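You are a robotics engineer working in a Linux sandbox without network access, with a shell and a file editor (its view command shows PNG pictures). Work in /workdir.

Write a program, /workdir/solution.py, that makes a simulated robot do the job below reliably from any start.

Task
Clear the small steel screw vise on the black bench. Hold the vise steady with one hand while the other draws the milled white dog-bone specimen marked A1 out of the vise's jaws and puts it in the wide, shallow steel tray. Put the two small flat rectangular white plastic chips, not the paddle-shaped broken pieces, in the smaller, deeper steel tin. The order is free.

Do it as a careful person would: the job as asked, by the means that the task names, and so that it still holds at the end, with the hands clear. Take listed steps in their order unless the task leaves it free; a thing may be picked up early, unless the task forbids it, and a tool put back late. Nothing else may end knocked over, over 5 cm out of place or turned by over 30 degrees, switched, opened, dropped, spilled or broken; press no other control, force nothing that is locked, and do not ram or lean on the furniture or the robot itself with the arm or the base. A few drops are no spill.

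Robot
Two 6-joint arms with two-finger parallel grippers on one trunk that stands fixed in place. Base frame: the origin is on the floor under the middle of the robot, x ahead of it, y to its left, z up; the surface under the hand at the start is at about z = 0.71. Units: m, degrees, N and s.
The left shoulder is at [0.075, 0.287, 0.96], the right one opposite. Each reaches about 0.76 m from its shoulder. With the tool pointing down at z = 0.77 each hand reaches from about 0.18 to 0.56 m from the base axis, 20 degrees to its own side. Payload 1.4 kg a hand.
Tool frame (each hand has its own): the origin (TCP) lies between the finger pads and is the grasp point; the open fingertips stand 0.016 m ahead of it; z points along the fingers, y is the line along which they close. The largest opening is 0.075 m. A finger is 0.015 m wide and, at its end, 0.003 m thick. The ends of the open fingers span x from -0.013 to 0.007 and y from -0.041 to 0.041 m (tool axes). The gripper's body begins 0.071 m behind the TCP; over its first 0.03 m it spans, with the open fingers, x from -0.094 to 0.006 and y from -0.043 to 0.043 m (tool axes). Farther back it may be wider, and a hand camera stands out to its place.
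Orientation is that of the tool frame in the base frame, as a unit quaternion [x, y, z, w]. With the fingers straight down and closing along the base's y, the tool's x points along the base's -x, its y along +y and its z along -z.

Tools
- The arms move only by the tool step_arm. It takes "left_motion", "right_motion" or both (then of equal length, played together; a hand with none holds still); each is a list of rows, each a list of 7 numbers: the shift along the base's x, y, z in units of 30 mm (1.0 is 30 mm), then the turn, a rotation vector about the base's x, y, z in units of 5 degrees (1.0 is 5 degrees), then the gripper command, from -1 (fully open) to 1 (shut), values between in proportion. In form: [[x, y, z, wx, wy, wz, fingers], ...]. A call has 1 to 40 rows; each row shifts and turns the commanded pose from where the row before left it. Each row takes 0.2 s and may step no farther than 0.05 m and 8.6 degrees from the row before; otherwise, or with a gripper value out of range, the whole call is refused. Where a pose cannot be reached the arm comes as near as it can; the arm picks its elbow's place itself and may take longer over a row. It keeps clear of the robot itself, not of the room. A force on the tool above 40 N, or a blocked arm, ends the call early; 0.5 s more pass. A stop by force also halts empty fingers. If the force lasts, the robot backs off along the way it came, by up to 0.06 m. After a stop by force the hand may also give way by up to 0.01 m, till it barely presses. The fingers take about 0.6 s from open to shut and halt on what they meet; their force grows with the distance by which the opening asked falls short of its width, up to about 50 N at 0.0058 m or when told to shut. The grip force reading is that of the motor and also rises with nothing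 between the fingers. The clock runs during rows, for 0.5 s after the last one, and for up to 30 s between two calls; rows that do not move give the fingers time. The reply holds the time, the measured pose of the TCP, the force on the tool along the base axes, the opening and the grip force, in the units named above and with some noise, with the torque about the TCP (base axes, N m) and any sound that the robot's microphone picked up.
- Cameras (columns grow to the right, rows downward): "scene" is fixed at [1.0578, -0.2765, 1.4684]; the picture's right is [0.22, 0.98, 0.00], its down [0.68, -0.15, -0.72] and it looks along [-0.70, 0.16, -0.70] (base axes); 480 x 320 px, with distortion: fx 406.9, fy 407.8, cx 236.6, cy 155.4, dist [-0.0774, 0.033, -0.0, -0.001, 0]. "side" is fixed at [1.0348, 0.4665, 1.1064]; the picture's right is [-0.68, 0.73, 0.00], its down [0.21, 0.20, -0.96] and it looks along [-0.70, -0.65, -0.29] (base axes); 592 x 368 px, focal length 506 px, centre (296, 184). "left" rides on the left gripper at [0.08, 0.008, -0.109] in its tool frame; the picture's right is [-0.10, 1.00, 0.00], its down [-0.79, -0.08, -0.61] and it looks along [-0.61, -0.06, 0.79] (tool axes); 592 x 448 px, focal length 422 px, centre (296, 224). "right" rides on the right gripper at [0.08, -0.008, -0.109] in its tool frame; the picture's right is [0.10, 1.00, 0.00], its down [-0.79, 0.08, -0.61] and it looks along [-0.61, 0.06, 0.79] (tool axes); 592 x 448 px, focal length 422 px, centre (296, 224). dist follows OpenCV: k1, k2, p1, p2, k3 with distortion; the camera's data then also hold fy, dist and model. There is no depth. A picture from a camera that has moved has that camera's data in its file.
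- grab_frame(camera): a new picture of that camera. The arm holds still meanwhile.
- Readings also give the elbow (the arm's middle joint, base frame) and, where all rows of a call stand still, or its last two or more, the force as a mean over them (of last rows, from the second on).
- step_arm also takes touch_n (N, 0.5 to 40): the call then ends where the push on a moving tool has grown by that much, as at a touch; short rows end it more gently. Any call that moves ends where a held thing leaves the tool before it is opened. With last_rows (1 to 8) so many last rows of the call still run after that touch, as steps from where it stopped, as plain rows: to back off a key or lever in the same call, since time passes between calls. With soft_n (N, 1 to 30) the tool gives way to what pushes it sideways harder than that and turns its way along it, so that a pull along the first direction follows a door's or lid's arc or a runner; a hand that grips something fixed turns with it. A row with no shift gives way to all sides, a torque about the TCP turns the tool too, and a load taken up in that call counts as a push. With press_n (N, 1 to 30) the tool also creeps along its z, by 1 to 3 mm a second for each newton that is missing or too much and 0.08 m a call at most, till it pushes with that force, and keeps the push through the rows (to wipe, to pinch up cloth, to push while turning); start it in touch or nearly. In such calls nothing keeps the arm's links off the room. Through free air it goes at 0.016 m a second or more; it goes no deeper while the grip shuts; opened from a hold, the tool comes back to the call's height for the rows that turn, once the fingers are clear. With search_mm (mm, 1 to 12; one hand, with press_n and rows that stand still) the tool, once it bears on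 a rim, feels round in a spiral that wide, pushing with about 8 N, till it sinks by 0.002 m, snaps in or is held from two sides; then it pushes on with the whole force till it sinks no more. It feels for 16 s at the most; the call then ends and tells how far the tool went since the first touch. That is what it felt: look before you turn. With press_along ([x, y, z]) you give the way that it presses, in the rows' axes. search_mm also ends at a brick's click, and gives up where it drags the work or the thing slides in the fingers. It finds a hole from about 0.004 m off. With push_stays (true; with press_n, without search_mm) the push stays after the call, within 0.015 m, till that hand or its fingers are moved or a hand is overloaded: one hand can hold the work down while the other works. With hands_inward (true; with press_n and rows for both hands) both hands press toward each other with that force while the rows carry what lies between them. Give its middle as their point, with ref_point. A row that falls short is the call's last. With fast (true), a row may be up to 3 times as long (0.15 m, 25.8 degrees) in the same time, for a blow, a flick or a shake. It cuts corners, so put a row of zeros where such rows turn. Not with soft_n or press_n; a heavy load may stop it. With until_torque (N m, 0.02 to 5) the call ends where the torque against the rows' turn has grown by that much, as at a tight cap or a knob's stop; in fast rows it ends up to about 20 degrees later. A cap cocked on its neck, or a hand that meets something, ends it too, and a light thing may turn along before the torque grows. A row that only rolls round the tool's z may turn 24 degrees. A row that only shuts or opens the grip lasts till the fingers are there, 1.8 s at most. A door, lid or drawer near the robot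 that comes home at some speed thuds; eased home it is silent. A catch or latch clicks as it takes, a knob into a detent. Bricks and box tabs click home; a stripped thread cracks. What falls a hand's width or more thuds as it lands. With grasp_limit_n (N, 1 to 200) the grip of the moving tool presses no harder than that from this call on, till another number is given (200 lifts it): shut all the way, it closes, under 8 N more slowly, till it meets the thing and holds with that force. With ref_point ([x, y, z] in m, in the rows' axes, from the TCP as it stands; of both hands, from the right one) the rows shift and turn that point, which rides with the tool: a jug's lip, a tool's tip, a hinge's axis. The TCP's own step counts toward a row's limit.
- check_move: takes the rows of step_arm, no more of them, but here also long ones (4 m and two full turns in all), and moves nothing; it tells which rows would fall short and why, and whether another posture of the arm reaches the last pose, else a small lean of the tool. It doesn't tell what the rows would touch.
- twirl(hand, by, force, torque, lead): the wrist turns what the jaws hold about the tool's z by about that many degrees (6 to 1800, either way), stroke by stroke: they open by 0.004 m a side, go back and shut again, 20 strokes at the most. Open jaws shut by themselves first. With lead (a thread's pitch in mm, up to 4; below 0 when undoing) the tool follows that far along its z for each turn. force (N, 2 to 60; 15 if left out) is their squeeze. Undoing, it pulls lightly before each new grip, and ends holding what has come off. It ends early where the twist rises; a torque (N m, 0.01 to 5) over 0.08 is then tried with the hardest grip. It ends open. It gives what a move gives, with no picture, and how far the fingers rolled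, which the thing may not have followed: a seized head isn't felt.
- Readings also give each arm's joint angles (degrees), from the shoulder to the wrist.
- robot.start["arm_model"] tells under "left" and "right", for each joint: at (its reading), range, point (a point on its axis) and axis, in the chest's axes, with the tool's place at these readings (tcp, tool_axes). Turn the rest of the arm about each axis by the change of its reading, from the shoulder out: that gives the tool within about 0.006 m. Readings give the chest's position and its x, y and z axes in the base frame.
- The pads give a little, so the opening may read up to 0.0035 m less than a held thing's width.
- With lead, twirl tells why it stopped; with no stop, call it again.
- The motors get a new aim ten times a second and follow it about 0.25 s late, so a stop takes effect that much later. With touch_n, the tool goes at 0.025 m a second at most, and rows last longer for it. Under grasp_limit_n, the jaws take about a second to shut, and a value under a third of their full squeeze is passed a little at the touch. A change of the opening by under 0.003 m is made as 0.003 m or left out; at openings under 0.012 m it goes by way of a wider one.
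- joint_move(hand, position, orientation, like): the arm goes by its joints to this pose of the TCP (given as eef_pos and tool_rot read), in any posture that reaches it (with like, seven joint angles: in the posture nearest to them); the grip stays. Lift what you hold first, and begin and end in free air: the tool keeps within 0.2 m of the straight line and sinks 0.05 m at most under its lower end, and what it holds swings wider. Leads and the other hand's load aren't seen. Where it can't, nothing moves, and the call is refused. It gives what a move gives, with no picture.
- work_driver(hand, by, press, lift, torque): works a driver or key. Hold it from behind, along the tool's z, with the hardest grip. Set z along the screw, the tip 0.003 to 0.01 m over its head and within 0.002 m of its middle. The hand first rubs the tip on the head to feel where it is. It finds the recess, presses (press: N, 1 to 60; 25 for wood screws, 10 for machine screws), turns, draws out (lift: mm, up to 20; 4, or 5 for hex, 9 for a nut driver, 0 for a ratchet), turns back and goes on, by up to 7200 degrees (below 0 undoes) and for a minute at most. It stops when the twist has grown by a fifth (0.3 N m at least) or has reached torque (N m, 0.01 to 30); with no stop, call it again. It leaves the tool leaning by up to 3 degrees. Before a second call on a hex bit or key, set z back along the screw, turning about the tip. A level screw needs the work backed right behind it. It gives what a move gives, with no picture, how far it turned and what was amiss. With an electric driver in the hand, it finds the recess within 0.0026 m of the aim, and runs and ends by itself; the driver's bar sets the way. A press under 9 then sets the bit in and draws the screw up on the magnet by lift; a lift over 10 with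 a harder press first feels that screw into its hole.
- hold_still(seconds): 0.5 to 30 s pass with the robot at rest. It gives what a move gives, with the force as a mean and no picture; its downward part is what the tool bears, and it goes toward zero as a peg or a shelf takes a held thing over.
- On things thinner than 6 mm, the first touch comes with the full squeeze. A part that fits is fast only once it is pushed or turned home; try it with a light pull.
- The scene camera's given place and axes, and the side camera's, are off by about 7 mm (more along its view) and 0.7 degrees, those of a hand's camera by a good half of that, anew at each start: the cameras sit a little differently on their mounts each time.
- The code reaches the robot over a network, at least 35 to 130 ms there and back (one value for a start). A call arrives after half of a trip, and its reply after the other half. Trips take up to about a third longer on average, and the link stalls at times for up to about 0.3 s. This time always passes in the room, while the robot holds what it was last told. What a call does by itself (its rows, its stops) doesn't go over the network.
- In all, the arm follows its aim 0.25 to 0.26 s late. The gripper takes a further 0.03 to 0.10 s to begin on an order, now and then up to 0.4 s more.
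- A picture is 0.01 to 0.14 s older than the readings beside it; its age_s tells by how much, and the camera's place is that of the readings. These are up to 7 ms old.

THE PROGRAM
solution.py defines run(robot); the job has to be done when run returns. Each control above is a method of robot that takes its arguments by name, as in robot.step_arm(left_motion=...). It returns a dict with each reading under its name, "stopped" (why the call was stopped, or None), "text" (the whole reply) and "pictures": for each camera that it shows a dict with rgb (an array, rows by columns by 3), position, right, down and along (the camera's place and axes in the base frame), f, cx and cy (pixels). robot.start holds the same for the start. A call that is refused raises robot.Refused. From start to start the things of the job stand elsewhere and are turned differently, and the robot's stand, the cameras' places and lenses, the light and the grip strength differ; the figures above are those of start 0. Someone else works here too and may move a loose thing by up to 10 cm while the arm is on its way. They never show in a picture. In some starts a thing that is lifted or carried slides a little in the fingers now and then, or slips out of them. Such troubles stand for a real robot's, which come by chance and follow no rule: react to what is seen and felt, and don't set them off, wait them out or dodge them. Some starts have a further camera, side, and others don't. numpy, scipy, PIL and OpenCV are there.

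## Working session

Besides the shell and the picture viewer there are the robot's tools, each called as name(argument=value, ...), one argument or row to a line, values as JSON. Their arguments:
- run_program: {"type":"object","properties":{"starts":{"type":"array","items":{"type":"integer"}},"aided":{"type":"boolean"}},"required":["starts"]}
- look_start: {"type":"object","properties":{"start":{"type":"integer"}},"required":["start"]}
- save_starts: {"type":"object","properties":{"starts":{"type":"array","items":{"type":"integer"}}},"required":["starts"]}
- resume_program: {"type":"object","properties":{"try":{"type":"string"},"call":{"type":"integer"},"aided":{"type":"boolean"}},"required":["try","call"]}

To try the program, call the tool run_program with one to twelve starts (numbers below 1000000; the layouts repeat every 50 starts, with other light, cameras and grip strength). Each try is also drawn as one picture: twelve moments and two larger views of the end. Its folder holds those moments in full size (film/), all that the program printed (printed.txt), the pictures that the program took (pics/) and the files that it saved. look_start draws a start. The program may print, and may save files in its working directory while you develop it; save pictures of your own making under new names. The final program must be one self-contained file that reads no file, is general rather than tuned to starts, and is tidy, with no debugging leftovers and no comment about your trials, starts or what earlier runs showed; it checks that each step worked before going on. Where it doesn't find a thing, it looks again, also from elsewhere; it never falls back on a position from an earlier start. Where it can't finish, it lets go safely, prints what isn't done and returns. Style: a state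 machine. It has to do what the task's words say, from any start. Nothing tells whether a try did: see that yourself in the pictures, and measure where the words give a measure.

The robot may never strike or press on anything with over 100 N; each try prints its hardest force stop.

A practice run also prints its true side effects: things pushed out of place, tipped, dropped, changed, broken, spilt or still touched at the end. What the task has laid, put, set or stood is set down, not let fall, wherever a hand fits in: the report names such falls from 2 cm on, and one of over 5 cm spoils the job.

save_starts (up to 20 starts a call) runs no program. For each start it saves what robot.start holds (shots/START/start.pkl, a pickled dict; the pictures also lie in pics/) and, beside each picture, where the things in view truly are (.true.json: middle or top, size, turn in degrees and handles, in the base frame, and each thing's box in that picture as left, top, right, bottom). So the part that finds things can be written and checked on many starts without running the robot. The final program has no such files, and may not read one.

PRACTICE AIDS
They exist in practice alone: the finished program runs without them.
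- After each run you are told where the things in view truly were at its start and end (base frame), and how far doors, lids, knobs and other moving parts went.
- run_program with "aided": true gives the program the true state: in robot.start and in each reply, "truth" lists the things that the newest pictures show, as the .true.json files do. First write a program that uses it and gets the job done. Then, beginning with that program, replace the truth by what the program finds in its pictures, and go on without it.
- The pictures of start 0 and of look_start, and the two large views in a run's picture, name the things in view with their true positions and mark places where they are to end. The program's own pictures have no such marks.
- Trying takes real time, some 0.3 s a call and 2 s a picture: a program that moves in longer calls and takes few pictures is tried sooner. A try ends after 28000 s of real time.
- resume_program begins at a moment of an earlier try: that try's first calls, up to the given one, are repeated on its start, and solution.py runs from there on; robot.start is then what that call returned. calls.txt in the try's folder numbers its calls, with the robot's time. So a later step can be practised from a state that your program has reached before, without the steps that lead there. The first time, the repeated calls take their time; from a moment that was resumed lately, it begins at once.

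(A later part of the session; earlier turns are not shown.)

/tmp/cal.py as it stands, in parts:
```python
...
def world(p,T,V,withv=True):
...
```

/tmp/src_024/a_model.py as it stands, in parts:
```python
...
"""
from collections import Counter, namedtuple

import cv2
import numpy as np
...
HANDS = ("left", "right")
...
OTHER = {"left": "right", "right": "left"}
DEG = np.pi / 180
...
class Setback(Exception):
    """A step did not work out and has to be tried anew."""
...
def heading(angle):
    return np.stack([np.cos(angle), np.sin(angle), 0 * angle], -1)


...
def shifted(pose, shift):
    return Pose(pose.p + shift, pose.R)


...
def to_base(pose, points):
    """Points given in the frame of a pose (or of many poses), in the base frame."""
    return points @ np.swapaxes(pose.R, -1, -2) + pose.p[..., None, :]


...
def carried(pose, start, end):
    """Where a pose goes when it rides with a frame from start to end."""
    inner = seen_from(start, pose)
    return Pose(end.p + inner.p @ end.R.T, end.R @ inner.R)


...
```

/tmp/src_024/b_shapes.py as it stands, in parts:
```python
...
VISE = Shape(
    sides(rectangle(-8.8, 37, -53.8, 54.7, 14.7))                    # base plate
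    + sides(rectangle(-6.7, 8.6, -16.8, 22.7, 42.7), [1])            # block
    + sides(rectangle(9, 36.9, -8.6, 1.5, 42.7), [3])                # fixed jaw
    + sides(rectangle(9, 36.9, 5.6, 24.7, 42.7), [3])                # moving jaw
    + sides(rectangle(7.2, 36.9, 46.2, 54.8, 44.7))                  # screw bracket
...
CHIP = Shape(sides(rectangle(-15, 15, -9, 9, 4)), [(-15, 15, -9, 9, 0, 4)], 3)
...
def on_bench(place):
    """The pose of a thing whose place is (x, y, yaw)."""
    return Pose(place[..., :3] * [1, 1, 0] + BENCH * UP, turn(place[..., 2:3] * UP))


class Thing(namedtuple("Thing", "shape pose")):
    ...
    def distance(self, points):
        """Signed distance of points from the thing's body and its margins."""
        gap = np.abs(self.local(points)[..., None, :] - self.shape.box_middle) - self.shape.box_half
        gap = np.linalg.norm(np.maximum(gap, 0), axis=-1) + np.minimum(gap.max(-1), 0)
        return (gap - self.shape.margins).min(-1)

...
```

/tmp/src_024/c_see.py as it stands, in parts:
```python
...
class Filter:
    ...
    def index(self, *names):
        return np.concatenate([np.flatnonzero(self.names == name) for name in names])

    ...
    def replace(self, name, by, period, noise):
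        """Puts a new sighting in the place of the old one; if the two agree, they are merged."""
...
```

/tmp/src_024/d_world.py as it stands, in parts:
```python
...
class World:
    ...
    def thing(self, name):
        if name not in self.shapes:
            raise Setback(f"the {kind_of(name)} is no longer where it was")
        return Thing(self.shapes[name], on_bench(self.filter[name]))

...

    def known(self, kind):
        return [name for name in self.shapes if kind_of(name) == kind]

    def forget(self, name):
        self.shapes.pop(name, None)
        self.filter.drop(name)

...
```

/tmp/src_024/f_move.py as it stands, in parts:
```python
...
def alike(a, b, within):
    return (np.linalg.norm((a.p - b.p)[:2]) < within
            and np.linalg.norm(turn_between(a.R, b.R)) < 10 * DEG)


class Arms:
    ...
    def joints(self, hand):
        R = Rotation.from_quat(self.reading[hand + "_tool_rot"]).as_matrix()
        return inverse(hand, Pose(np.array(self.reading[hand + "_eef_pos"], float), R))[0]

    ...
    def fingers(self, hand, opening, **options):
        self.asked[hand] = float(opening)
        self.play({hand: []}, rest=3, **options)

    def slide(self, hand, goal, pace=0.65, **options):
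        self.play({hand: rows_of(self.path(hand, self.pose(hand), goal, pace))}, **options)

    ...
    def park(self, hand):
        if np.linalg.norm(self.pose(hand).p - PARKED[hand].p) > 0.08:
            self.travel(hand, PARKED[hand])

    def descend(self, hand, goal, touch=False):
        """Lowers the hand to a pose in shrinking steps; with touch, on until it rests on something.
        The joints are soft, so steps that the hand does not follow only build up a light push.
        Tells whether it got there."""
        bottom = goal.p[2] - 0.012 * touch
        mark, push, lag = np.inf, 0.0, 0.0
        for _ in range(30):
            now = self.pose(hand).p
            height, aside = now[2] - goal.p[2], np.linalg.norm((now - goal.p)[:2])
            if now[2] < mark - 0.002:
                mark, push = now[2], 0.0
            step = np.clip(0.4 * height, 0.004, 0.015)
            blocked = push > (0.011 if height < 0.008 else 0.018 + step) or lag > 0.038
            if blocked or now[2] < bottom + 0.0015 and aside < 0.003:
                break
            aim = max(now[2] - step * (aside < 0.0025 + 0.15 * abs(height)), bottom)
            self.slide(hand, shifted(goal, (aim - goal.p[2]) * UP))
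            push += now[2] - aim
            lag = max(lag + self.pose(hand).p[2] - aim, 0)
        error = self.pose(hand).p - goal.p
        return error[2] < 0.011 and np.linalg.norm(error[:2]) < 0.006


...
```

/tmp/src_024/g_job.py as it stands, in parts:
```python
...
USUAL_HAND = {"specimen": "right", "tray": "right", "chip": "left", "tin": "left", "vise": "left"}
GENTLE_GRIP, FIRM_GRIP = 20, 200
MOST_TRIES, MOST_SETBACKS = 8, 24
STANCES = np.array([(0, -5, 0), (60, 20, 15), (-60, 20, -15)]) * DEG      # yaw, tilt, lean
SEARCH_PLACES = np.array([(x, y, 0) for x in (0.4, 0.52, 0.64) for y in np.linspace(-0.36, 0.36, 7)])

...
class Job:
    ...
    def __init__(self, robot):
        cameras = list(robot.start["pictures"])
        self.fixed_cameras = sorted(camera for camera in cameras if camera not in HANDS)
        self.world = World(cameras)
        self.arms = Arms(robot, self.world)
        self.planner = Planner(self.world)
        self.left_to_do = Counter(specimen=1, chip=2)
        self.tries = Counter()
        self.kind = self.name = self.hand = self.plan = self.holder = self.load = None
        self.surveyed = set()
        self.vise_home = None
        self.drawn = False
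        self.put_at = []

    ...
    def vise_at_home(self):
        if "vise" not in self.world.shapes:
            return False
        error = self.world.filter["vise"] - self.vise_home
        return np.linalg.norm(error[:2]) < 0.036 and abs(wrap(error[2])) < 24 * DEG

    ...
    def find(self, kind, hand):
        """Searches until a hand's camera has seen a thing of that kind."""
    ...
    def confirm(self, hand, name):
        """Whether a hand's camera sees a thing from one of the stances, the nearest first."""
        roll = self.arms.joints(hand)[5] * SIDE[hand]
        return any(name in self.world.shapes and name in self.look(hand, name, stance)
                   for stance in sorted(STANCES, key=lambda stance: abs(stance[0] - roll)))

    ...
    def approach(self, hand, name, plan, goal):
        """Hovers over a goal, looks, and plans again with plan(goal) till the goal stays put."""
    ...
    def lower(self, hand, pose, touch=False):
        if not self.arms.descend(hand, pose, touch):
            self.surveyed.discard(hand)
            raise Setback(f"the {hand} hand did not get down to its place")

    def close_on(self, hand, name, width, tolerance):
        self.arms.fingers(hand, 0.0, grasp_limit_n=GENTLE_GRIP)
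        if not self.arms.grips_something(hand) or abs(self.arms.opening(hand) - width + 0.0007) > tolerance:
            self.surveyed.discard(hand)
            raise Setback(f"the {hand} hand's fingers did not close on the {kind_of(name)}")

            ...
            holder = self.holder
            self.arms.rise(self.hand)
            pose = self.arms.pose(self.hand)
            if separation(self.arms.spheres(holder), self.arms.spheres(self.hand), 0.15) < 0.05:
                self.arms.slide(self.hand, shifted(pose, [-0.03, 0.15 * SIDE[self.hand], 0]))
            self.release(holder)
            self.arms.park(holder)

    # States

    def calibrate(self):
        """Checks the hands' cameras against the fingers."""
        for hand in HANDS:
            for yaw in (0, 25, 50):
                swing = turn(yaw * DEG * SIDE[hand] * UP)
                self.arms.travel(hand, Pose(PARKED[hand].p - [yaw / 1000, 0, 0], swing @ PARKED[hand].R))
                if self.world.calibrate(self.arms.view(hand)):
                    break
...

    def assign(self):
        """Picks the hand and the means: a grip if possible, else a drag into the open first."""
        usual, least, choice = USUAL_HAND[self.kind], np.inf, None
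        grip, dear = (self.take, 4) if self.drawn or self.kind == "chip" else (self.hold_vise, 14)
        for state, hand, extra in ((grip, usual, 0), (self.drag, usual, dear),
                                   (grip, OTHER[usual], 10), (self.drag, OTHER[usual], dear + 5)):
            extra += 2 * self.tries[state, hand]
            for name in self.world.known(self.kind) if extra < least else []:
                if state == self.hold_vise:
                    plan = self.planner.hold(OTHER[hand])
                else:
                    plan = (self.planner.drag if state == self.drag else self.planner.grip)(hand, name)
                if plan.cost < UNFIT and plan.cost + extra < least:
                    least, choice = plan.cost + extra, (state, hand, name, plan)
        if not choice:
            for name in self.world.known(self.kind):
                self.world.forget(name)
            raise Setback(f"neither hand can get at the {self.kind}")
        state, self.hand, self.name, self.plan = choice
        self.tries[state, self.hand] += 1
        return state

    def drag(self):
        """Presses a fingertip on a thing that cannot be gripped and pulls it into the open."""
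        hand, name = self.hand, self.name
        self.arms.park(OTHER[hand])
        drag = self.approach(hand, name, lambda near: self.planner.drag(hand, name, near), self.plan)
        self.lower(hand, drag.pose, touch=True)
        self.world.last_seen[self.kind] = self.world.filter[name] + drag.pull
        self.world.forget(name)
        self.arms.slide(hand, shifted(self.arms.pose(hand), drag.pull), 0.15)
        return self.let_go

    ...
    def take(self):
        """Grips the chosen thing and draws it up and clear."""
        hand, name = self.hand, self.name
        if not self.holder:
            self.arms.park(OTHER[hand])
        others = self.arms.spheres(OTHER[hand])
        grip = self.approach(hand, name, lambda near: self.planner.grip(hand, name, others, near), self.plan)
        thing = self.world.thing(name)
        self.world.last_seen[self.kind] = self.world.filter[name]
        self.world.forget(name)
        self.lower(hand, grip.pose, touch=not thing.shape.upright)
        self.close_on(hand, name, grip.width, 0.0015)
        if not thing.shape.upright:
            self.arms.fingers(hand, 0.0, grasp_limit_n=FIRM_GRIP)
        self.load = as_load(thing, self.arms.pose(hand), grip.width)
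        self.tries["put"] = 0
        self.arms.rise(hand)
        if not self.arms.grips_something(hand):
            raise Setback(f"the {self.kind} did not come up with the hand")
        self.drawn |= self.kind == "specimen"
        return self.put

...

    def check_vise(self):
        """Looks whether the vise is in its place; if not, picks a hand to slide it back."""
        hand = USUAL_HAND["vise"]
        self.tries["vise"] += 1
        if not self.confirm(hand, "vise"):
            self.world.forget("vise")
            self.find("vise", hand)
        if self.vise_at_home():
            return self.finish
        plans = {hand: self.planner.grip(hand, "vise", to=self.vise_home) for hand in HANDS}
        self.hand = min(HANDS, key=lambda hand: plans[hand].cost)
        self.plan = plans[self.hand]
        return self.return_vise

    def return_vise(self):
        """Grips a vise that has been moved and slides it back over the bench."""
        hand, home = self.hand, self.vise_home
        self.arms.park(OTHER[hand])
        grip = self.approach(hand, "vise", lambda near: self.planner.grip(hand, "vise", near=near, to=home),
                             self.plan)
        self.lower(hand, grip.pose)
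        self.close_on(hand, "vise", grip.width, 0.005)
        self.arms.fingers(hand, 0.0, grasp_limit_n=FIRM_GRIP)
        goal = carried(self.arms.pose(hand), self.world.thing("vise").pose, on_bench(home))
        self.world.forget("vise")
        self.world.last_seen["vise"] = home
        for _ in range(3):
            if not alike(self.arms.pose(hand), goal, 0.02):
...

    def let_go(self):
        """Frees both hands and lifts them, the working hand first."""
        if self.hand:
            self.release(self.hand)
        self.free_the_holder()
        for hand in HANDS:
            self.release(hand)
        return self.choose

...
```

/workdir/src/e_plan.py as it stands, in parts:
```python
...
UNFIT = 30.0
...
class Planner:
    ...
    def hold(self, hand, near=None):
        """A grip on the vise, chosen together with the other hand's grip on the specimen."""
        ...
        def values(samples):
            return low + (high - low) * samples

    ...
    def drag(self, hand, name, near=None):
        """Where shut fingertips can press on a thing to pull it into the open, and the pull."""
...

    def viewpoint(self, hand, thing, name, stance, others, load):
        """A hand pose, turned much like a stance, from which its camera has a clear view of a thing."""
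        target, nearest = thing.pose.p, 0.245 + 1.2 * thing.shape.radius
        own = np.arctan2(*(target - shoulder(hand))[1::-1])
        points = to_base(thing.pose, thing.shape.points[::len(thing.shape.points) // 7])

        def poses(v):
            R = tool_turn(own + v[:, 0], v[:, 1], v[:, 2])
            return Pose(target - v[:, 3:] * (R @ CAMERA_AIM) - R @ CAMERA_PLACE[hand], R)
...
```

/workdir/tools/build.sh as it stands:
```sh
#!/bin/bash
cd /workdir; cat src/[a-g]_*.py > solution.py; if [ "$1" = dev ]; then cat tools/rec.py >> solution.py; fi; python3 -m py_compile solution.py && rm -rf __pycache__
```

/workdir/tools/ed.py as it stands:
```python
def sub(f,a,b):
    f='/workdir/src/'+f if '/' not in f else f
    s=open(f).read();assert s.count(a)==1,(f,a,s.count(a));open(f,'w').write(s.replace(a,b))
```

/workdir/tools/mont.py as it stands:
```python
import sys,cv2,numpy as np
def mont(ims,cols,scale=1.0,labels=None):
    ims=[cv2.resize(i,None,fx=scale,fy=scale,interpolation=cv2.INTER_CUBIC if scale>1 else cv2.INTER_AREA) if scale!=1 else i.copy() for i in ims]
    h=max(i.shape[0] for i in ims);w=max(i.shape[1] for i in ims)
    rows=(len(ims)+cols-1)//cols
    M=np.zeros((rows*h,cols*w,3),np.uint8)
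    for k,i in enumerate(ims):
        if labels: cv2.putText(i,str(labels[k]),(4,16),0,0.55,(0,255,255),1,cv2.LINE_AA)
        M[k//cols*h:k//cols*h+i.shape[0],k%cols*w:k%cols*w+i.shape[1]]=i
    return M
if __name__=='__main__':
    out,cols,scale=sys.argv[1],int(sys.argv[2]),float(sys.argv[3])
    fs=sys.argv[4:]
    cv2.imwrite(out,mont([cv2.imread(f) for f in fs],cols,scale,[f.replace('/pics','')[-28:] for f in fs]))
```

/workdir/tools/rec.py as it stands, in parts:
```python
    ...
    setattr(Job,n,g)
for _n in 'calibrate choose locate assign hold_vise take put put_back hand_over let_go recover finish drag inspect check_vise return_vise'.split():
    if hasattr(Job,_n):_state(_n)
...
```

```bash
cd /workdir && python3 - <<'E'
exec(open('/workdir/tools/ed.py').read())
s=open('src/g_job.py').read()
a=s.index('    def assign(self):');b=s.index('    def drag(self):')
s=s[:a]+'''    def assign(self):
        """Picks the hand and the means: a grip if possible; else a chip is first dragged into the
        open, or the vise is slid out of the way."""
        usual, names = USUAL_HAND[self.kind], self.world.known(self.kind)
        means = {self.take: 0, self.drag: 4} if self.kind == "chip" else {
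            self.take if self.drawn else self.hold_vise: 0}
        least, choice = np.inf, None
        for hand, (state, extra), name in product((usual, OTHER[usual]), means.items(), names):
            extra += 10 * (hand != usual) + 2 * self.tries[state, hand]
            if extra >= least:
                continue
            if state == self.hold_vise:
                plan = self.planner.hold(OTHER[hand])
            else:
                plan = (self.planner.drag if state == self.drag else self.planner.grip)(hand, name)
            if plan.cost < UNFIT and plan.cost + extra < least:
                least, choice = plan.cost + extra, (state, hand, name, plan)
        if not choice or choice[0] == self.drag and choice[3].cost > AWKWARD:
            for name in names:
                if self.world.gap(self.world.thing("vise"), name) < 0.05:
                    return self.pick_slider(self.planner.room_for(name))
        if not choice:
            for name in names:
                self.world.forget(name)
            raise Setback(f"neither hand can get at the {self.kind}")
        state, self.hand, self.name, self.plan = choice
        self.tries[state, self.hand] += 1
        return state

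'''+s[b:]
a=s.index('    def check_vise(self):');b=s.index('    def let_go(self):')
s=s[:a]+'''    def check_vise(self):
        """Looks whether the vise is in its place; if not, it is slid back."""
        hand = USUAL_HAND["vise"]
        self.tries["vise"] += 1
        if not self.confirm(hand, "vise"):
            self.world.forget("vise")
            self.find("vise", hand)
        return self.finish if self.vise_at_home() else self.pick_slider(self.vise_home)

    def slide_vise(self):
        """Grips the vise and slides it over the bench to the place chosen for it."""
        hand, place = self.hand, self.vise_goal
        self.arms.park(OTHER[hand])
        grip = self.approach(hand, "vise", lambda near: self.planner.grip(hand, "vise", near=near, to=place),
                             self.plan)
        self.lower(hand, grip.pose)
        self.close_on(hand, "vise", grip.width, 0.005)
        self.arms.fingers(hand, 0.0, grasp_limit_n=FIRM_GRIP)
        goal = carried(self.arms.pose(hand), self.world.thing("vise").pose, on_bench(place))
        self.world.forget("vise")
        self.world.last_seen["vise"] = place
        for _ in range(3):
            if not alike(self.arms.pose(hand), goal, 0.01):
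                self.arms.slide(hand, goal, 0.15, rest=2)
        return self.let_go

'''+s[b:]
open('src/g_job.py','w').write(s)
sub('g_job.py','''    # States
''','''    def pick_slider(self, place):
        """Picks the hand that can best slide the vise to a place; gives the state that does it."""
        plans = {hand: self.planner.grip(hand, "vise", to=place) for hand in HANDS}
        self.hand = min(HANDS, key=lambda hand: plans[hand].cost)
        self.plan, self.vise_goal = plans[self.hand], place
        return self.slide_vise

    # States
''')
sub('g_job.py','self.vise_home = None\n','self.vise_home = self.vise_goal = None\n')
sub('g_job.py','MOST_TRIES, MOST_SETBACKS = 8, 24\n','MOST_TRIES, MOST_SETBACKS = 8, 24\nAWKWARD = 10.0\n')
sub('g_job.py','''        if not thing.shape.upright:
            self.arms.fingers(hand, 0.0, grasp_limit_n=FIRM_GRIP)''','''        if thing.shape is CHIP:
            self.arms.fingers(hand, 0.0, grasp_limit_n=FIRM_GRIP)''')
sub('g_job.py','Presses a fingertip on a thing that','Presses a fingertip on a chip that')
sub('a_model.py','from collections import Counter, namedtuple\n','from collections import Counter, namedtuple\nfrom itertools import product\n')
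sub('d_world.py','''    def known(self, kind):''','''    def gap(self, thing, name):
        """How far a known thing's outline is from another thing."""
        shape, pose = self.thing(name)
        return thing.distance(to_base(pose, shape.points)).min()

    def known(self, kind):''')
sub('e_plan.py','''    def viewpoint(self''','''    def room_for(self, name):
        """A place for the vise, a short way off, that leaves more room round a thing."""
        def merit(place):
            gaps = {other: self.world.gap(Thing(VISE, on_bench(place)), other)
                    for other in self.world.shapes if other != "vise"}
            return gaps[name] + 5 * min(*gaps.values(), 0.015)

        return max(self.world.filter["vise"] + 0.05 * heading(np.linspace(90, 270, 19) * DEG), key=merit)

    def viewpoint(self''')
s=open('tools/rec.py').read().replace('check_vise return_vise','check_vise slide_vise');open('tools/rec.py','w').write(s)
E
grep -n "return_vise" tools/*.py; grep -h "PLAN drag" runs/016_start{3,21,25}/dev.txt runs/020_start3/dev.txt runs/024_start27/dev.txt | cut -c1-120 | head -20; tools/build.sh dev
```

```text
tools/sum.py:10:            if t[1] in('hold_vise','take','put','put_back','hand_over','drag','finish','check_vise','return_vise'):out.append('\n  '*(t[1]!='put')+f'{t[1]} {t[2][:4]}{t[-2][0]}{t[-1]}')
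   PLAN drag left chip 2 (607 133 23.2 y-35 l-13 t33) s1.5/1.3/1.3 w[-53.  22.] o0 c2.8 sp36 1.6s
   PLAN drag left chip 3 (601 128 23.5 y-34 l-11 t29) s2.2/2.1/1.3 w[-22.  52.] o0 c2.4 sp30 1.9s
   PLAN drag left chip 3 (601 129 23.5 y-34 l-11 t29) s2.2/2.1/1.3 w[-33.  39.] o0 c2.4 sp30 1.8s
   PLAN drag left chip 3 (602 128 23.5 y-34 l-11 t29) s1.3/1.6/1.3 w[-38.  32.] o0 c2.4 sp30 1.8s
   PLAN drag left chip 1 (588 95 24.0 y-26 l0 t25) s1.2/1.4/1.2 w[-46.  -0.] o0 c1.8 sp30 1.5s
   PLAN drag left chip 1 (588 95 24.0 y-26 l0 t25) s1.2/1.4/1.2 w[-46.  -0.] o0 c1.8 sp30 1.4s
   PLAN drag left chip 1 (589 94 24.0 y-26 l0 t25) s1.1/1.2/1.1 w[-47.  -0.] o0 c1.9 sp29 1.5s
   PLAN drag left chip 2 (629 -10 22.6 y-5 l-16 t39) s1.9/1.4/1.5 w[-18.  71.] o0 c6.0 sp18 1.3s
   PLAN drag right chip 2 (627 -21 23.0 y48 l-4 t41) s1.3/1.6/1.4 w[ 10. -47.] o0 c7.8 sp25 1.3s
   PLAN drag left chip 2 (628 -8 22.5 y-7 l-16 t40) s1.9/1.4/1.5 w[-19.  76.] o0 c5.7 sp23 1.2s
   PLAN drag left chip 2 (628 -9 22.5 y-7 l-16 t40) s1.5/1.3/1.4 w[-20.  78.] o0 c5.6 sp24 1.2s
   PLAN drag left chip 2 (604 138 22.6 y-35 l-16 t39) s1.4/1.3/1.3 w[-60.  29.] o0 c3.1 sp57 1.4s
   PLAN drag left chip 2 (605 138 22.6 y-35 l-16 t39) s1.4/1.3/1.3 w[-49.  30.] o0 c3.0 sp56 1.5s
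   PLAN drag left chip 2 (605 137 22.7 y-34 l-15 t39) s1.2/1.2/1.1 w[-36.  23.] o0 c2.8 sp57 1.4s
   PLAN drag left chip 3 (571 105 24.1 y-2 l-1 t20) s1.2/1.2/1.1 w[-44.  -8.] o0 c1.8 sp30 2.1s
   PLAN drag left chip 4 (566 104 24.0 y-9 l-0 t25) s1.1/1.2/1.1 w[-24. -36.] o0 c1.8 sp55 1.9s
   PLAN drag left chip 4 (566 104 24.0 y-9 l-0 t25) s1.1/1.2/1.1 w[-24. -36.] o0 c1.8 sp55 1.9s
   PLAN drag left chip 4 (567 106 24.0 y-8 l-0 t25) s1.1/1.1/1.0 w[-32. -29.] o0 c1.9 sp53 1.9s
```

run_program(
  starts=[5,24,23],
  aided=true,
)

```text
start 5: the program ran to its end; ended at 1090 s after 512 calls; force stops 0; side effects: none; picture: runs/030_start5/film.png
truly, at the start (base frame, m): lower grip middle [0.607, -0.003, 0.732], turned -90.0 degrees; dog-bone specimen middle [0.695, 0.009, 0.713], turned 178.0 degrees; steel sample tray middle [0.504, -0.206, 0.727], turned -52.0 degrees; plastic offcut middle [0.534, 0.06, 0.712], turned 8.0 degrees; scrap tin middle [0.586, 0.215, 0.735], turned 97.0 degrees; plastic offcut middle [0.692, -0.015, 0.712], turned 7.0 degrees; lower grip clamp screw middle [0.629, 0.077, 0.74], turned to 480.0 degrees (shut 0.0, open 1320.0); lower grip jaw middle [0.63, 0.012, 0.739], slid to 0.002 (shut 0.0, open 0.006)
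truly, at the end (base frame, m): lower grip middle [0.573, -0.011, 0.732], turned -90.0 degrees; dog-bone specimen middle [0.499, -0.19, 0.715], turned 84.0 degrees; steel sample tray middle [0.504, -0.206, 0.727], turned -52.0 degrees; plastic offcut middle [0.587, 0.216, 0.716], turned 7.0 degrees; scrap tin middle [0.586, 0.215, 0.735], turned 97.0 degrees; plastic offcut middle [0.691, -0.005, 0.719], turned 8.0 degrees
truly, parts that move: lower grip clamp screw turns from 0 (shut) to 1320 (open) degrees: 480 at the start, 480 to 481.4 on the way, 481.4 at the end; lower grip jaw slides from 0 (shut) to 6 (open) mm: 2 at the start, 2 to 2 on the way, 2 at the end; green buffer plunger slides from 0 (shut) to 19 (open) mm: -0 at the start, -0 to -0 on the way, -0 at the end; first strip end turns from 0 (shut) to 90 (open) degrees: -0 at the start, -0 to -0 on the way, 0 at the end; second strip end turns from 0 (shut) to 90 (open) degrees: 0 at the start, 0 to 0 on the way, 0 at the end; blue buffer plunger slides from 0 (shut) to 19 (open) mm: -0 at the start, -0 to -0 on the way, -0 at the end; red buffer plunger slides from 0 (shut) to 19 (open) mm: -0 at the start, -0 to -0 on the way, -0 at the end; third strip end turns from 0 (shut) to 90 (open) degrees: 0 at the start, 0 to 0 on the way, 0 at the end
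Setback: no chip was found.
Setback: no chip was found.
Not done: 1 chip still to be put in the tin.

start 24: the program ran to its end; ended at 306 s after 180 calls; force stops 0; side effects: none; picture: runs/030_start24/film.png
truly, at the start (base frame, m): lower grip middle [0.607, -0.053, 0.732], turned -90.0 degrees; dog-bone specimen middle [0.694, -0.051, 0.721], turned -94.0 degrees; steel sample tray middle [0.518, -0.394, 0.727], turned -52.0 degrees; plastic offcut middle [0.497, 0.042, 0.712], turned -144.0 degrees; scrap tin middle [0.618, 0.323, 0.735], turned -56.0 degrees; plastic offcut middle [0.549, 0.16, 0.712], turned -116.0 degrees; lower grip jaw middle [0.63, -0.038, 0.739], slid to 0.002 (shut 0.0, open 0.006); lower grip clamp screw middle [0.629, 0.027, 0.74], turned to 480.0 degrees (shut 0.0, open 1320.0)
truly, at the end (base frame, m): lower grip middle [0.607, -0.054, 0.732], turned -89.0 degrees; dog-bone specimen middle [0.497, -0.39, 0.724], turned -101.0 degrees; steel sample tray middle [0.518, -0.394, 0.727], turned -52.0 degrees; plastic offcut middle [0.632, 0.305, 0.716], turned -148.0 degrees; scrap tin middle [0.618, 0.323, 0.735], turned -56.0 degrees; plastic offcut middle [0.616, 0.333, 0.716], turned 37.0 degrees
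truly, parts that move: lower grip jaw slides from 0 (shut) to 6 (open) mm: 2 at the start, 2 to 2 on the way, 2 at the end; lower grip clamp screw turns from 0 (shut) to 1320 (open) degrees: 480 at the start, 480 to 483 on the way, 483 at the end; green buffer plunger slides from 0 (shut) to 19 (open) mm: -0 at the start, -0 to -0 on the way, -0 at the end; first strip end turns from 0 (shut) to 90 (open) degrees: 0 at the start, 0 to 0 on the way, 0 at the end; second strip end turns from 0 (shut) to 90 (open) degrees: 0 at the start, 0 to 0 on the way, 0 at the end; blue buffer plunger slides from 0 (shut) to 19 (open) mm: -0 at the start, -0 to -0 on the way, -0 at the end; red buffer plunger slides from 0 (shut) to 19 (open) mm: -0 at the start, -0 to -0 on the way, -0 at the end; third bench drawer slides from 0 (shut) to 370 (open) mm: 0 at the start, 0 to 0 on the way, 0 at the end

start 23: the program ran to its end; ended at 359 s after 208 calls; force stops 0; side effects: none; picture: runs/030_start23/film.png
truly, at the start (base frame, m): lower grip middle [0.607, 0.047, 0.732], turned -90.0 degrees; dog-bone specimen middle [0.694, 0.049, 0.721], turned -94.0 degrees; steel sample tray middle [0.551, -0.305, 0.727], turned 125.0 degrees; plastic offcut middle [0.463, 0.113, 0.712], turned -40.0 degrees; scrap tin middle [0.474, 0.306, 0.735], turned -171.0 degrees; plastic offcut middle [0.523, 0.127, 0.712], turned 149.0 degrees; lower grip clamp screw middle [0.629, 0.127, 0.74], turned to 480.0 degrees (shut 0.0, open 1320.0); lower grip jaw middle [0.63, 0.062, 0.739], slid to 0.002 (shut 0.0, open 0.006); green buffer plunger middle [0.73, 0.187, 0.764], slid to -0.0 (shut 0.0, open 0.019); spent specimen piece middle [0.715, 0.125, 0.711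], turned -180.0 degrees; spring buffer middle [0.73, 0.187, 0.73], turned -68.0 degrees; red buffer plunger middle [0.738, 0.3, 0.764], slid to -0.0 (shut 0.0, open 0.019); blue buffer plunger middle [0.758, 0.247, 0.764], slid to -0.0 (shut 0.0, open 0.019)
truly, at the end (base frame, m): lower grip middle [0.607, 0.047, 0.732], turned -90.0 degrees; dog-bone specimen middle [0.547, -0.307, 0.724], turned 33.0 degrees; steel sample tray middle [0.551, -0.305, 0.727], turned 125.0 degrees; plastic offcut middle [0.477, 0.298, 0.716], turned 10.0 degrees; scrap tin middle [0.474, 0.306, 0.735], turned -171.0 degrees; plastic offcut middle [0.453, 0.307, 0.718], turned 110.0 degrees
truly, parts that move: lower grip clamp screw turns from 0 (shut) to 1320 (open) degrees: 480 at the start, 480 to 480.1 on the way, 480.1 at the end; lower grip jaw slides from 0 (shut) to 6 (open) mm: 2 at the start, 2 to 2 on the way, 2 at the end; green buffer plunger slides from 0 (shut) to 19 (open) mm: -0 at the start, -0 to -0 on the way, -0 at the end; red buffer plunger slides from 0 (shut) to 19 (open) mm: -0 at the start, -0 to -0 on the way, -0 at the end; blue buffer plunger slides from 0 (shut) to 19 (open) mm: -0 at the start, -0 to -0 on the way, -0 at the end; first strip end turns from 0 (shut) to 90 (open) degrees: 0 at the start, 0 to 0 on the way, 0 at the end; second strip end turns from 0 (shut) to 90 (open) degrees: 0 at the start, 0 to 0 on the way, 0 at the end; third bench drawer slides from 0 (shut) to 370 (open) mm: 0 at the start, 0 to 0 on the way, 0 at the end
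```

```bash
cd /workdir && sed -i 's/return_vise/slide_vise/' tools/sum.py && python3 tools/sum.py 030_ | cut -c1-420
```

```text
(no output)
```

```bash
cd /workdir && ls runs | tail -4; cat tools/sum.py | head -8; for s in 5 23 24; do python3 tools/sum.py 030_start$s | cut -c1-420; done
```

```text
029_start24
030_start23
030_start24
030_start5
import sys,re,glob
full='-p' in sys.argv
for pat in [a for a in sys.argv[1:] if a[0]!='-']:
  for d in sorted(glob.glob(f'/workdir/runs/{pat}')):
    L=open(d+'/dev.txt').read().split('\n');out=[];last='';pics=0
    for i,l in enumerate(L):
        s=l.strip()
        if s.startswith('STATE'):
030_start5 p3Lv p4Lv p5Lv p6Lvs p8Lv4nc p9Lvnc p10Ln p11Lvsn p12Rv19s19n21c19 p13Rvsnc p14Rvsn p16Rc8t p17Rs4n5c4t p18Rvsnct p19Rvst4 
  slide_vise Nonel#38 p20Lv4s4 (573 25 38.9 y2 l-11 t25) s1.3/1.3/1.1 w26 o46 c0.3 sp29 d(-1 0 -1) w27.4 g17 p21Rs4n5c4v 
  hold_vise specl#62 p22Rv (540 13 36.2 y1 l20 t49) s1.2/1.2/1.2 w26 o46 c6.6 sp127 d(2 1 1) w25.9 g16 
  take specl#74 p23Ls4 (669 44 14.1 y-20 l0 t45) s1.3/1.3/1.1 w20 o40 c5.0 sp14 d(3 -1 -2) w19.3 g16 put specl#92 p24Lt7 
  take chipl#116 p25Ln4c4v5 (528 86 16.3 y10 l0 t17) s1.1/1.1/1.0 w18 o38 c0.2 sp47 d(6 -3 -1) w17.1 g17 put chipl#135 p26Ln4 p27Lntv4 p28Lnv p29L p30Ln p31Lnvc 
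  drag chipl#164 p32Lc p33Lv p34Ln p35Lv p36Lnv p37Lt4v4 p38Lnv4 p39Ltv p40Lnv p41Rtv p42Lnv4 p43Rtv p44Lv p45Lnv p46Lv p47Lnv p48Lntv p49Ln p50Rtv p51Ln p52Rntv p53Ln p54Lv p55Ltv p56Lnt4v p57Ltv p58Lnt4v p59Rt4 p60Lnv p61Rtv p62Lt5 p63Lt4 p64Ln4 p65Ln p66Ln p67Rt p68Rt p69Rtv p70Ln p71Rt p72R p73Rt p74R p75Lv p76Ln p77Ln p78Ln p79Rt p80Rt p81Rt p82Ln p83Rt p84Rt4v5 p85Rt p86Rt p87Lt8 p88Lnv5 p89Lt5 p90Ln p91Rt p92R
  check_vise chipl#508 p171Lt6v6 
  finish chipl#511
030_start23 p3Lv p4Lv p5Lv p6Lvs p9Lv7ncc p10Lv4ncc p11Ln4 p12Lvs4ncc p13Rv14s15c11c11 p14Rvsncc p15Rvs p17Rs9t p18Rs4t p19Rv5sn6c4t p20Rt 
  hold_vise specl#39 p21Rv7 (579 52 36.4 y-1 l28 t43) s1.3/1.2/1.2 w26 o46 c11.6 sp72 d(-1 1 -1) w26.6 g18 
  take specl#52 p22L p23Lv6s6c5 (686 59 18.4 y-20 l-12 t47) s1.6/1.8/1.7 w2 o22 c9.0 sp9 d(3 -1 -0) w1.7 g20 put specl#76 
  hand_over specl#82 p24Lv6c6c4t6 p25Rvs 
  take specr#99 p26Rs8 (446 -30 19.1 y91 l0 t-1) s1.3/1.2/1.4 w2 o22 c0.1 sp35 d(2 1 0) w1.7 g17 put specr#114 p27Rt8 
  take chipl#130 p28Lcc (460 119 16.0 y-41 l0 t0) s1.1/1.1/1.3 w18 o38 c0.0 sp55 d(1 -1 1) w17.1 g16 put chipl#150 p29Ln6c4 
  take chipl#170 p30Lc4 (519 133 16.0 y-30 l0 t6) s1.3/1.2/1.4 w18 o38 c0.0 sp28 d(0 -1 1) w17.1 g17 put chipl#188 p31Ln4 
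  check_vise chipl#205 p32Lv4t 
  finish chipl#207
030_start24 p3Lvs p4Lvs p5Lvs8 p6Lv p8Lnc p9Lnc p10Ln p11Lnc p12Rv7n26c18s p13Rvns p14Rvs p16Rt p17Rst p18Rcst p19Rt 
  hold_vise specr#38 p20Lv5s6 (618 4 46.6 y3 l-6 t56) s1.4/1.3/1.2 w9 o21 c15.5 sp64 d(-3 -2 -2) w9.0 g23 
  take specr#51 p21R p22Rs5 (697 -49 18.0 y12 l15 t49) s2.0/2.1/2.0 w2 o22 c10.0 sp7 d(1 -1 3) w1.6 g20 put specr#79 p23Rt 
  take chipl#101 p24Lv4c4 (555 165 16.0 y-115 l0 t-4) s1.1/1.1/1.2 w18 o38 c0.3 sp29 d(0 0 1) w17.2 g18 put chipl#121 p25Ln4 p26Lv5c 
  take chipl#142 p27Lvnc (502 47 16.1 y36 l0 t11) s1.1/1.1/1.1 w18 o38 c0.2 sp28 d(0 0 2) w17.2 g16 put chipl#160 p28Ln 
  check_vise chipl#177 p29Lv4 
  finish chipl#179
```

```bash
cd /workdir && awk '/STATE drag/{n++} n==1' runs/030_start5/dev.txt | head -32 | cut -c1-150; grep -B8 "STATE drag" runs/030_start5/dev.txt | cut -c1-160; python3 tools/mont.py v/a.png 2 1.3 runs/030_start5/o27.jpg runs/030_start5/o31.jpg runs/030_start5/o32.jpg runs/030_start5/o33.jpg
```

```text
STATE drag chip 2 left #164
   PLAN drag left chip 2 (674 23 21.2 y-15 l-20 t48) s1.6/1.6/1.5 w[-31.  64.] o0 c8.4 sp19 1.4s
      #165 293s l n12 d[ 108.  -116.7    2. ] -> (675 26 135.5 y-14 l-19 t48) w0.0 g40 F[-6.  3.  0.]  
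      #166 295s l n6 d[ -1.2  -3.5 -64.1] -> (677 22 77.3 y-15 l-20 t49) w0.0 g40 F[-3.  0.  3.]  
      #167 296s l n3 d[-3.2  1.2 -6.3] -> (672 23 64.8 y-15 l-20 t48) w0.0 g40 F[ 2. -2.  1.]  
   PIC 32 #168 left -tin -tray -vise chip 2[690 16 10]i3e(-2 31 3)  0.2s
   PLAN drag left chip 2 (674 23 21.2 y-15 l-20 t48) s1.6/1.3/1.2 w[-31.  64.] o0 c8.4 sp19 1.3s
      #169 299s l n3 d[2.5 0.1 8.5] -> (672 23 63.7 y-15 l-20 t48) w0.0 g39 F[ 2.  0. -1.]  
      #170 300s l n2 d[  1.6  -0.2 -14.9] -> (677 21 64.4 y-15 l-20 t50) w0.0 g40 F[-3.  2.  3.]  
      #171 301s l n2 d[ -2.3   1.6 -15.3] -> (672 24 42.4 y-14 l-20 t48) w0.0 g40 F[-9.  4.  2.]  
      #172 302s l n2 d[ 1.8 -1.2 -8.4] -> (673 23 35.4 y-15 l-20 t48) w0.0 g40 F[-6.  3.  2.]  
      #173 303s l n2 d[ 0.5  0.3 -5.6] -> (676 22 31.7 y-15 l-20 t49) w0.0 g40 F[1. 0. 2.]  
      #174 304s l n2 d[-2.   0.9 -4.3] -> (675 22 28.9 y-15 l-20 t49) w0.0 g39 F[-2.  0.  1.]  
      #175 305s l n2 d[-0.7  0.8 -4.1] -> (673 24 23.5 y-15 l-20 t48) w0.0 g40 F[-12.   4.   3.]  
      #176 306s l n2 d[ 1.3 -0.7 -3.9] -> (676 22 19.0 y-15 l-20 t49) w0.0 g40 F[ 7. -1. -0.]  
      #177 307s l n2 d[-1.5  1.  -4.1] -> (677 22 18.3 y-15 l-20 t49) w0.0 g40 F[1. 0. 1.]  
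      #178 308s l n2 d[-2.5  0.6 -4.2] -> (677 22 17.9 y-15 l-20 t49) w0.0 g40 F[-4.  1.  1.]  
      #179 309s l n2 d[-2.9  1.4 -0.3] -> (677 21 18.0 y-15 l-20 t49) w0.0 g40 F[1. 0. 1.]  
      #180 310s l n2 d[-2.8  1.5 -0.3] -> (672 22 18.5 y-14 l-20 t48) w0.0 g40 F[ 6. -2. -1.]  
      #181 312s l n2 d[ 1.4  0.5 -3.9] -> (673 24 17.8 y-15 l-20 t48) w0.0 g40 F[-9.  4.  4.]  
      #182 316s l n18 d[-28.   66.4  -0.5] -> (643 79 14.6 y-16 l-21 t49) w0.0 g40 F[ 6. -4. -1.]  
STATE let_go chip 2 left #182
      #183 317s l n3 d[-0.2  0.1 20. ] -> (633 87 16.6 y-15 l-20 t46) w0.0 g40 F[ 5. -1. -3.]  
      #184 318s l n4 d[ 8.  -8.5 40.7] -> (637 86 46.9 y-15 l-20 t46) w0.0 g40 F[-2. -0. -2.]  
      #185 320s l n6 d[ 4.  -6.8 88.5] -> (647 78 135.5 y-16 l-21 t49) w0.0 g40 F[ 6. -0. -2.]  
STATE choose chip 2 left #185
STATE locate chip 2 left #185
      #186 323s l n11 d[-78.3  29.7  -5.5] -> (562 110 151.6 y-45 l14 t20) w75.1 g0 F[-2.  2. -1.]  
   PIC 33 #187 left -tin -tray vise[573 16 2]i2e(-0 27 2)  0.3s
      #188 327s l n14 d[  9.6 -37.4  -5.7] -> (574 70 150.3 y31 l-18 t18) w75.1 g0 F[-0. -1.  2.]  
   PIC 34 #189 left tin[574 244 99]i2e(-12 29 2) -tray -vise  0.2s
      #190 332s l n17 d[ 14.6  72.1 -14.6] -> (583 142 126.4 y-66 l14 t18) w75.1 g0 F[ 6. -2. -1.]  
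      #161 283s l n5 d[ 13.4 120.4   0.9] -> (388 235 141.1 y-11 l-0 t-6) w74.7 g0 F[ 5. -2. -1.]  
   PIC 30 #162 left tin[574 244 99]i3e(-12 29 2) -tray -vise  0.3s
      #163 286s l n7 d[ 160.9 -101.6    7.4] -> (556 138 145.4 y-25 l3 t21) w74.7 g0 F[-7.  4. -1.]  
   PIC 31 #164 left tin[575 243 99]i2e(-11 28 2) -tray vise[573 16 2]i3e(-0 27 2) chip 2[690 16 9]e(-2 31 2)  0.2s
STATE assign chip 1 left #164
   PLAN grip left chip 2 (674 17 13.2 y-13 l0 t51) s1.7/1.6/1.6 w18 o38 c50.2 sp14 0.4s
   PLAN drag left chip 2 (674 23 21.1 y-15 l-20 t49) s1.6/1.6/1.5 w[-30.  64.] o0 c8.4 sp20 1.4s
   PLAN grip right chip 2 (672 11 13.2 y23 l0 t51) s2.1/2.1/1.4 w18 o38 c50.9 sp5 0.4s
STATE drag chip 2 left #164
```

View /workdir/v/a.png

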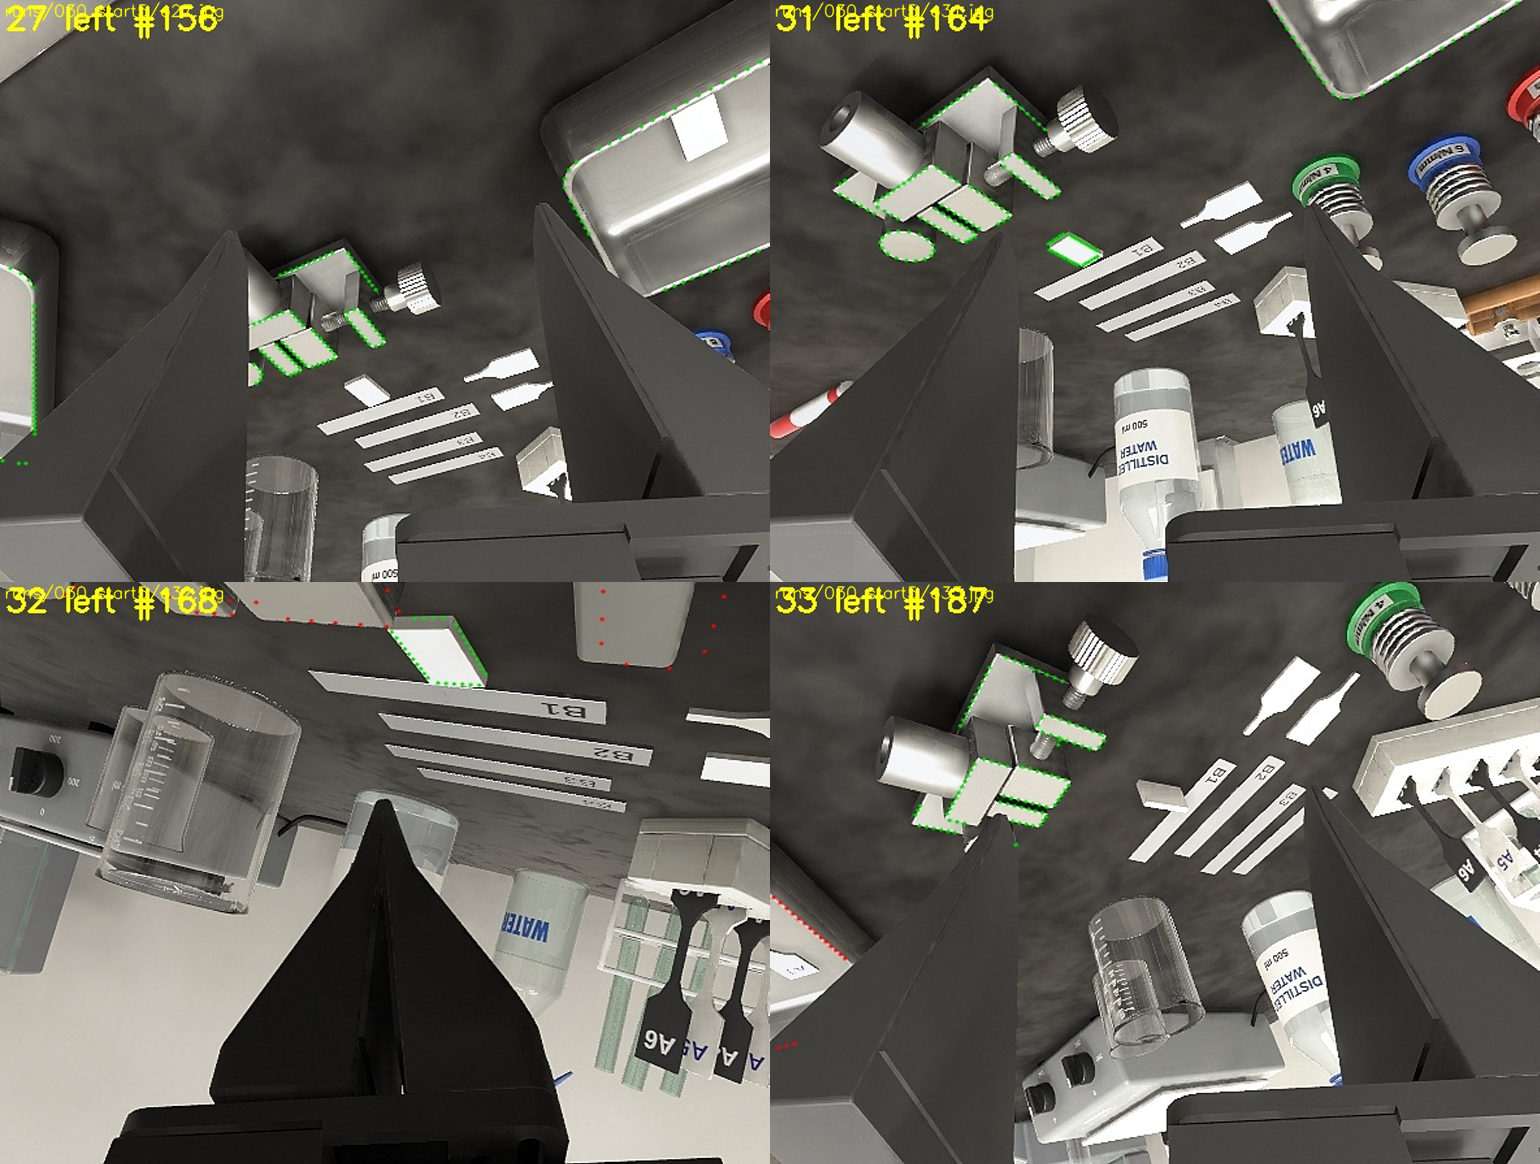

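```bash
cd /workdir && awk '/STATE slide_vise/{n++} n==1' runs/030_start5/dev.txt | sed -n 12,34p | cut -c1-150; grep -B12 "STATE slide_vise" runs/030_start5/dev.txt | grep -E "PLAN|PIC" | cut -c1-200
```

```text
      #47 96s l n2 d[ -2.3   0.8 -13.3] -> (573 26 55.6 y2 l-11 t25) w46.1 g0 F[ 2. -2. -1.]  
      #48 97s l n2 d[ 0.2 -0.8 -6.6] -> (572 26 51.2 y2 l-11 t25) w46.1 g0 F[-6.  3.  2.]  
      #49 98s l n2 d[ 0.8 -0.3 -4.9] -> (573 25 42.1 y2 l-11 t25) w46.1 g0 F[-8.  4.  3.]  
      #50 99s l n2 d[-0.4  0.6 -3.1] -> (574 24 41.7 y2 l-11 t25) w46.1 g0 F[ 1. -1.  0.]  
      #51 100s l n2 d[-1.3  1.  -2.9] -> (572 26 37.4 y2 l-11 t25) w46.1 g0 F[ 2. -1.  1.]  
      #52 103s l n3 d[0. 0. 0.] -> (572 25 38.0 y1 l-11 t25) w27.4 g17 F[-4.  1.  1.]  
      #53 104s l n3 d[0. 0. 0.] -> (572 25 38.0 y1 l-11 t25) w27.2 g56 F[-1.  0.  2.]  
      #54 108s l n14 d[-48.5 -16.1  -0.4] -> (545 15 39.3 y3 l-12 t28) w26.8 g54 F[ 7. -2. -0.]  
      #55 110s l n8 d[-19.4  -5.5  -2.2] -> (534 10 41.0 y2 l-11 t26) w26.6 g53 F[ 3.  1. -0.]  
STATE let_go None left #55
      #56 111s l n3 d[0. 0. 0.] -> (511 4 35.9 y-0 l-10 t23) w39.8 g0 F[-0.  0.  1.]  
      #57 112s l n3 d[-0.1  0.1 19.9] -> (502 9 41.2 y0 l-8 t21) w39.8 g0 F[ 0. -0. -1.]  
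      #58 114s l n4 d[ 8.  -4.6 40.7] -> (510 3 81.4 y-0 l-10 t22) w39.8 g0 F[ 2. -1. -3.]  
      #59 115s l n4 d[ 0.9  1.4 53.5] -> (513 3 136.5 y-0 l-10 t23) w39.8 g0 F[-2.  0. -3.]  
STATE choose None left #59
STATE locate None left #59
      #60 121s l n26 d[-321.8  557.1   71. ] -> (174 521 229.2 y90 l0 t1) w39.8 g0 F[ 3.  2. -0.]  
      #61 126s r n22 d[319.  449.8 -53.3] -> (474 -39 172.9 y33 l0 t17) w75.1 g0 F[-4. -1. -0.]  
   PIC 21 #62 right specimenL[719 40 179]i4e(-1 32 2) tin[576 240 99]i5e(-10 25 2) chip 1[532 85 11]i4e(-2 25 3) -tray vise[574 14 4]e(0 25 3)  0.3s
STATE assign None left #62
   PLAN hold left  (592 72 38.5 y-83 l-3 t57) s1.5/1.4/1.2 w30 o48 c107.5 sp28 3.7s
   PLAN hold right  (540 12 36.2 y1 l20 t49) s1.4/1.3/1.5 w26 o46 c6.6 sp127 2.7s
STATE hold_vise specimen left #62
   PIC 16 #32 right -vise -specimenL -tin chip 1[530 83 10]i8e(-4 23 2) tray[512 -186 131]e(8 20 3)  1.0s
   PIC 17 #34 right -vise specimenL[718 38 179]i4e(24 54 -89) tin[575 238 99]i5e(-11 23 2) chip 1[530 83 10]i4e(-4 23 2) tray[512 -185 131]i3e(8 21 3)  0.3s
   PIC 18 #36 right vise[606 22 2]i3e(-1 25 2) specimenL[719 39 179]i3e(25 55 -89) tin[576 238 99]i2e(-10 23 2) chip 1[531 84 10]i2e(-3 24 2) tray[512 -184 131]i3e(8 22 3)  0.2s
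   PIC 19 #38 right vise[607 23 3]i3e(-0 26 3) specimenL[719 39 179]i3e(-1 31 1) -tin -chip 1 tray[514 -184 131]i4e(10 22 3)  0.2s
   PLAN hold left  (570 27 35.4 y6 l-35 t49) s2.1/2.0/1.7 w26 o45 c226.8 sp141 2.9s
   PLAN hold right  (571 21 35.5 y6 l29 t51) s1.5/1.6/1.8 w26 o46 c113.0 sp111 2.7s
   PLAN grip left vise (573 26 38.9 y2 l-11 t25) s1.8/1.8/1.4 w26 o46 c0.3 sp30 0.4s
   PLAN grip right vise (574 23 38.3 y3 l11 t32) s1.6/1.6/1.6 w26 o46 c0.4 sp28 0.4s
```

```bash
cd /workdir && python3 - <<'E'
exec(open('/workdir/tools/ed.py').read())
sub('g_job.py','''        for _ in range(3):
            if not alike(self.arms.pose(hand), goal, 0.01):
                self.arms.slide(hand, goal, 0.15, rest=2)
''','''        self.arms.haul(hand, goal)
''')
sub('f_move.py','''    def descend(self''','''    def haul(self, hand, goal):
        """Moves a hand to a pose against friction, then takes the strain off the soft joints."""
        lag = np.zeros(3)
        for _ in range(3):
            if not alike(self.pose(hand), goal, 0.01):
                self.slide(hand, goal, 0.15, rest=2)
                lag += goal.p - self.pose(hand).p
        self.slide(hand, shifted(self.pose(hand), -0.7 * lag), 0.3)

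    def descend(self''')
sub('g_job.py','AWKWARD = 10.0','AWKWARD = 7.0')
sub('g_job.py','name) < 0.05:','name) < 0.09:')
sub('e_plan.py','+ 0.05 * heading(np.linspace(90, 270, 19)','+ 0.06 * heading(np.linspace(90, 270, 19)')
E
tools/build.sh dev
```

```text
(no output)
```

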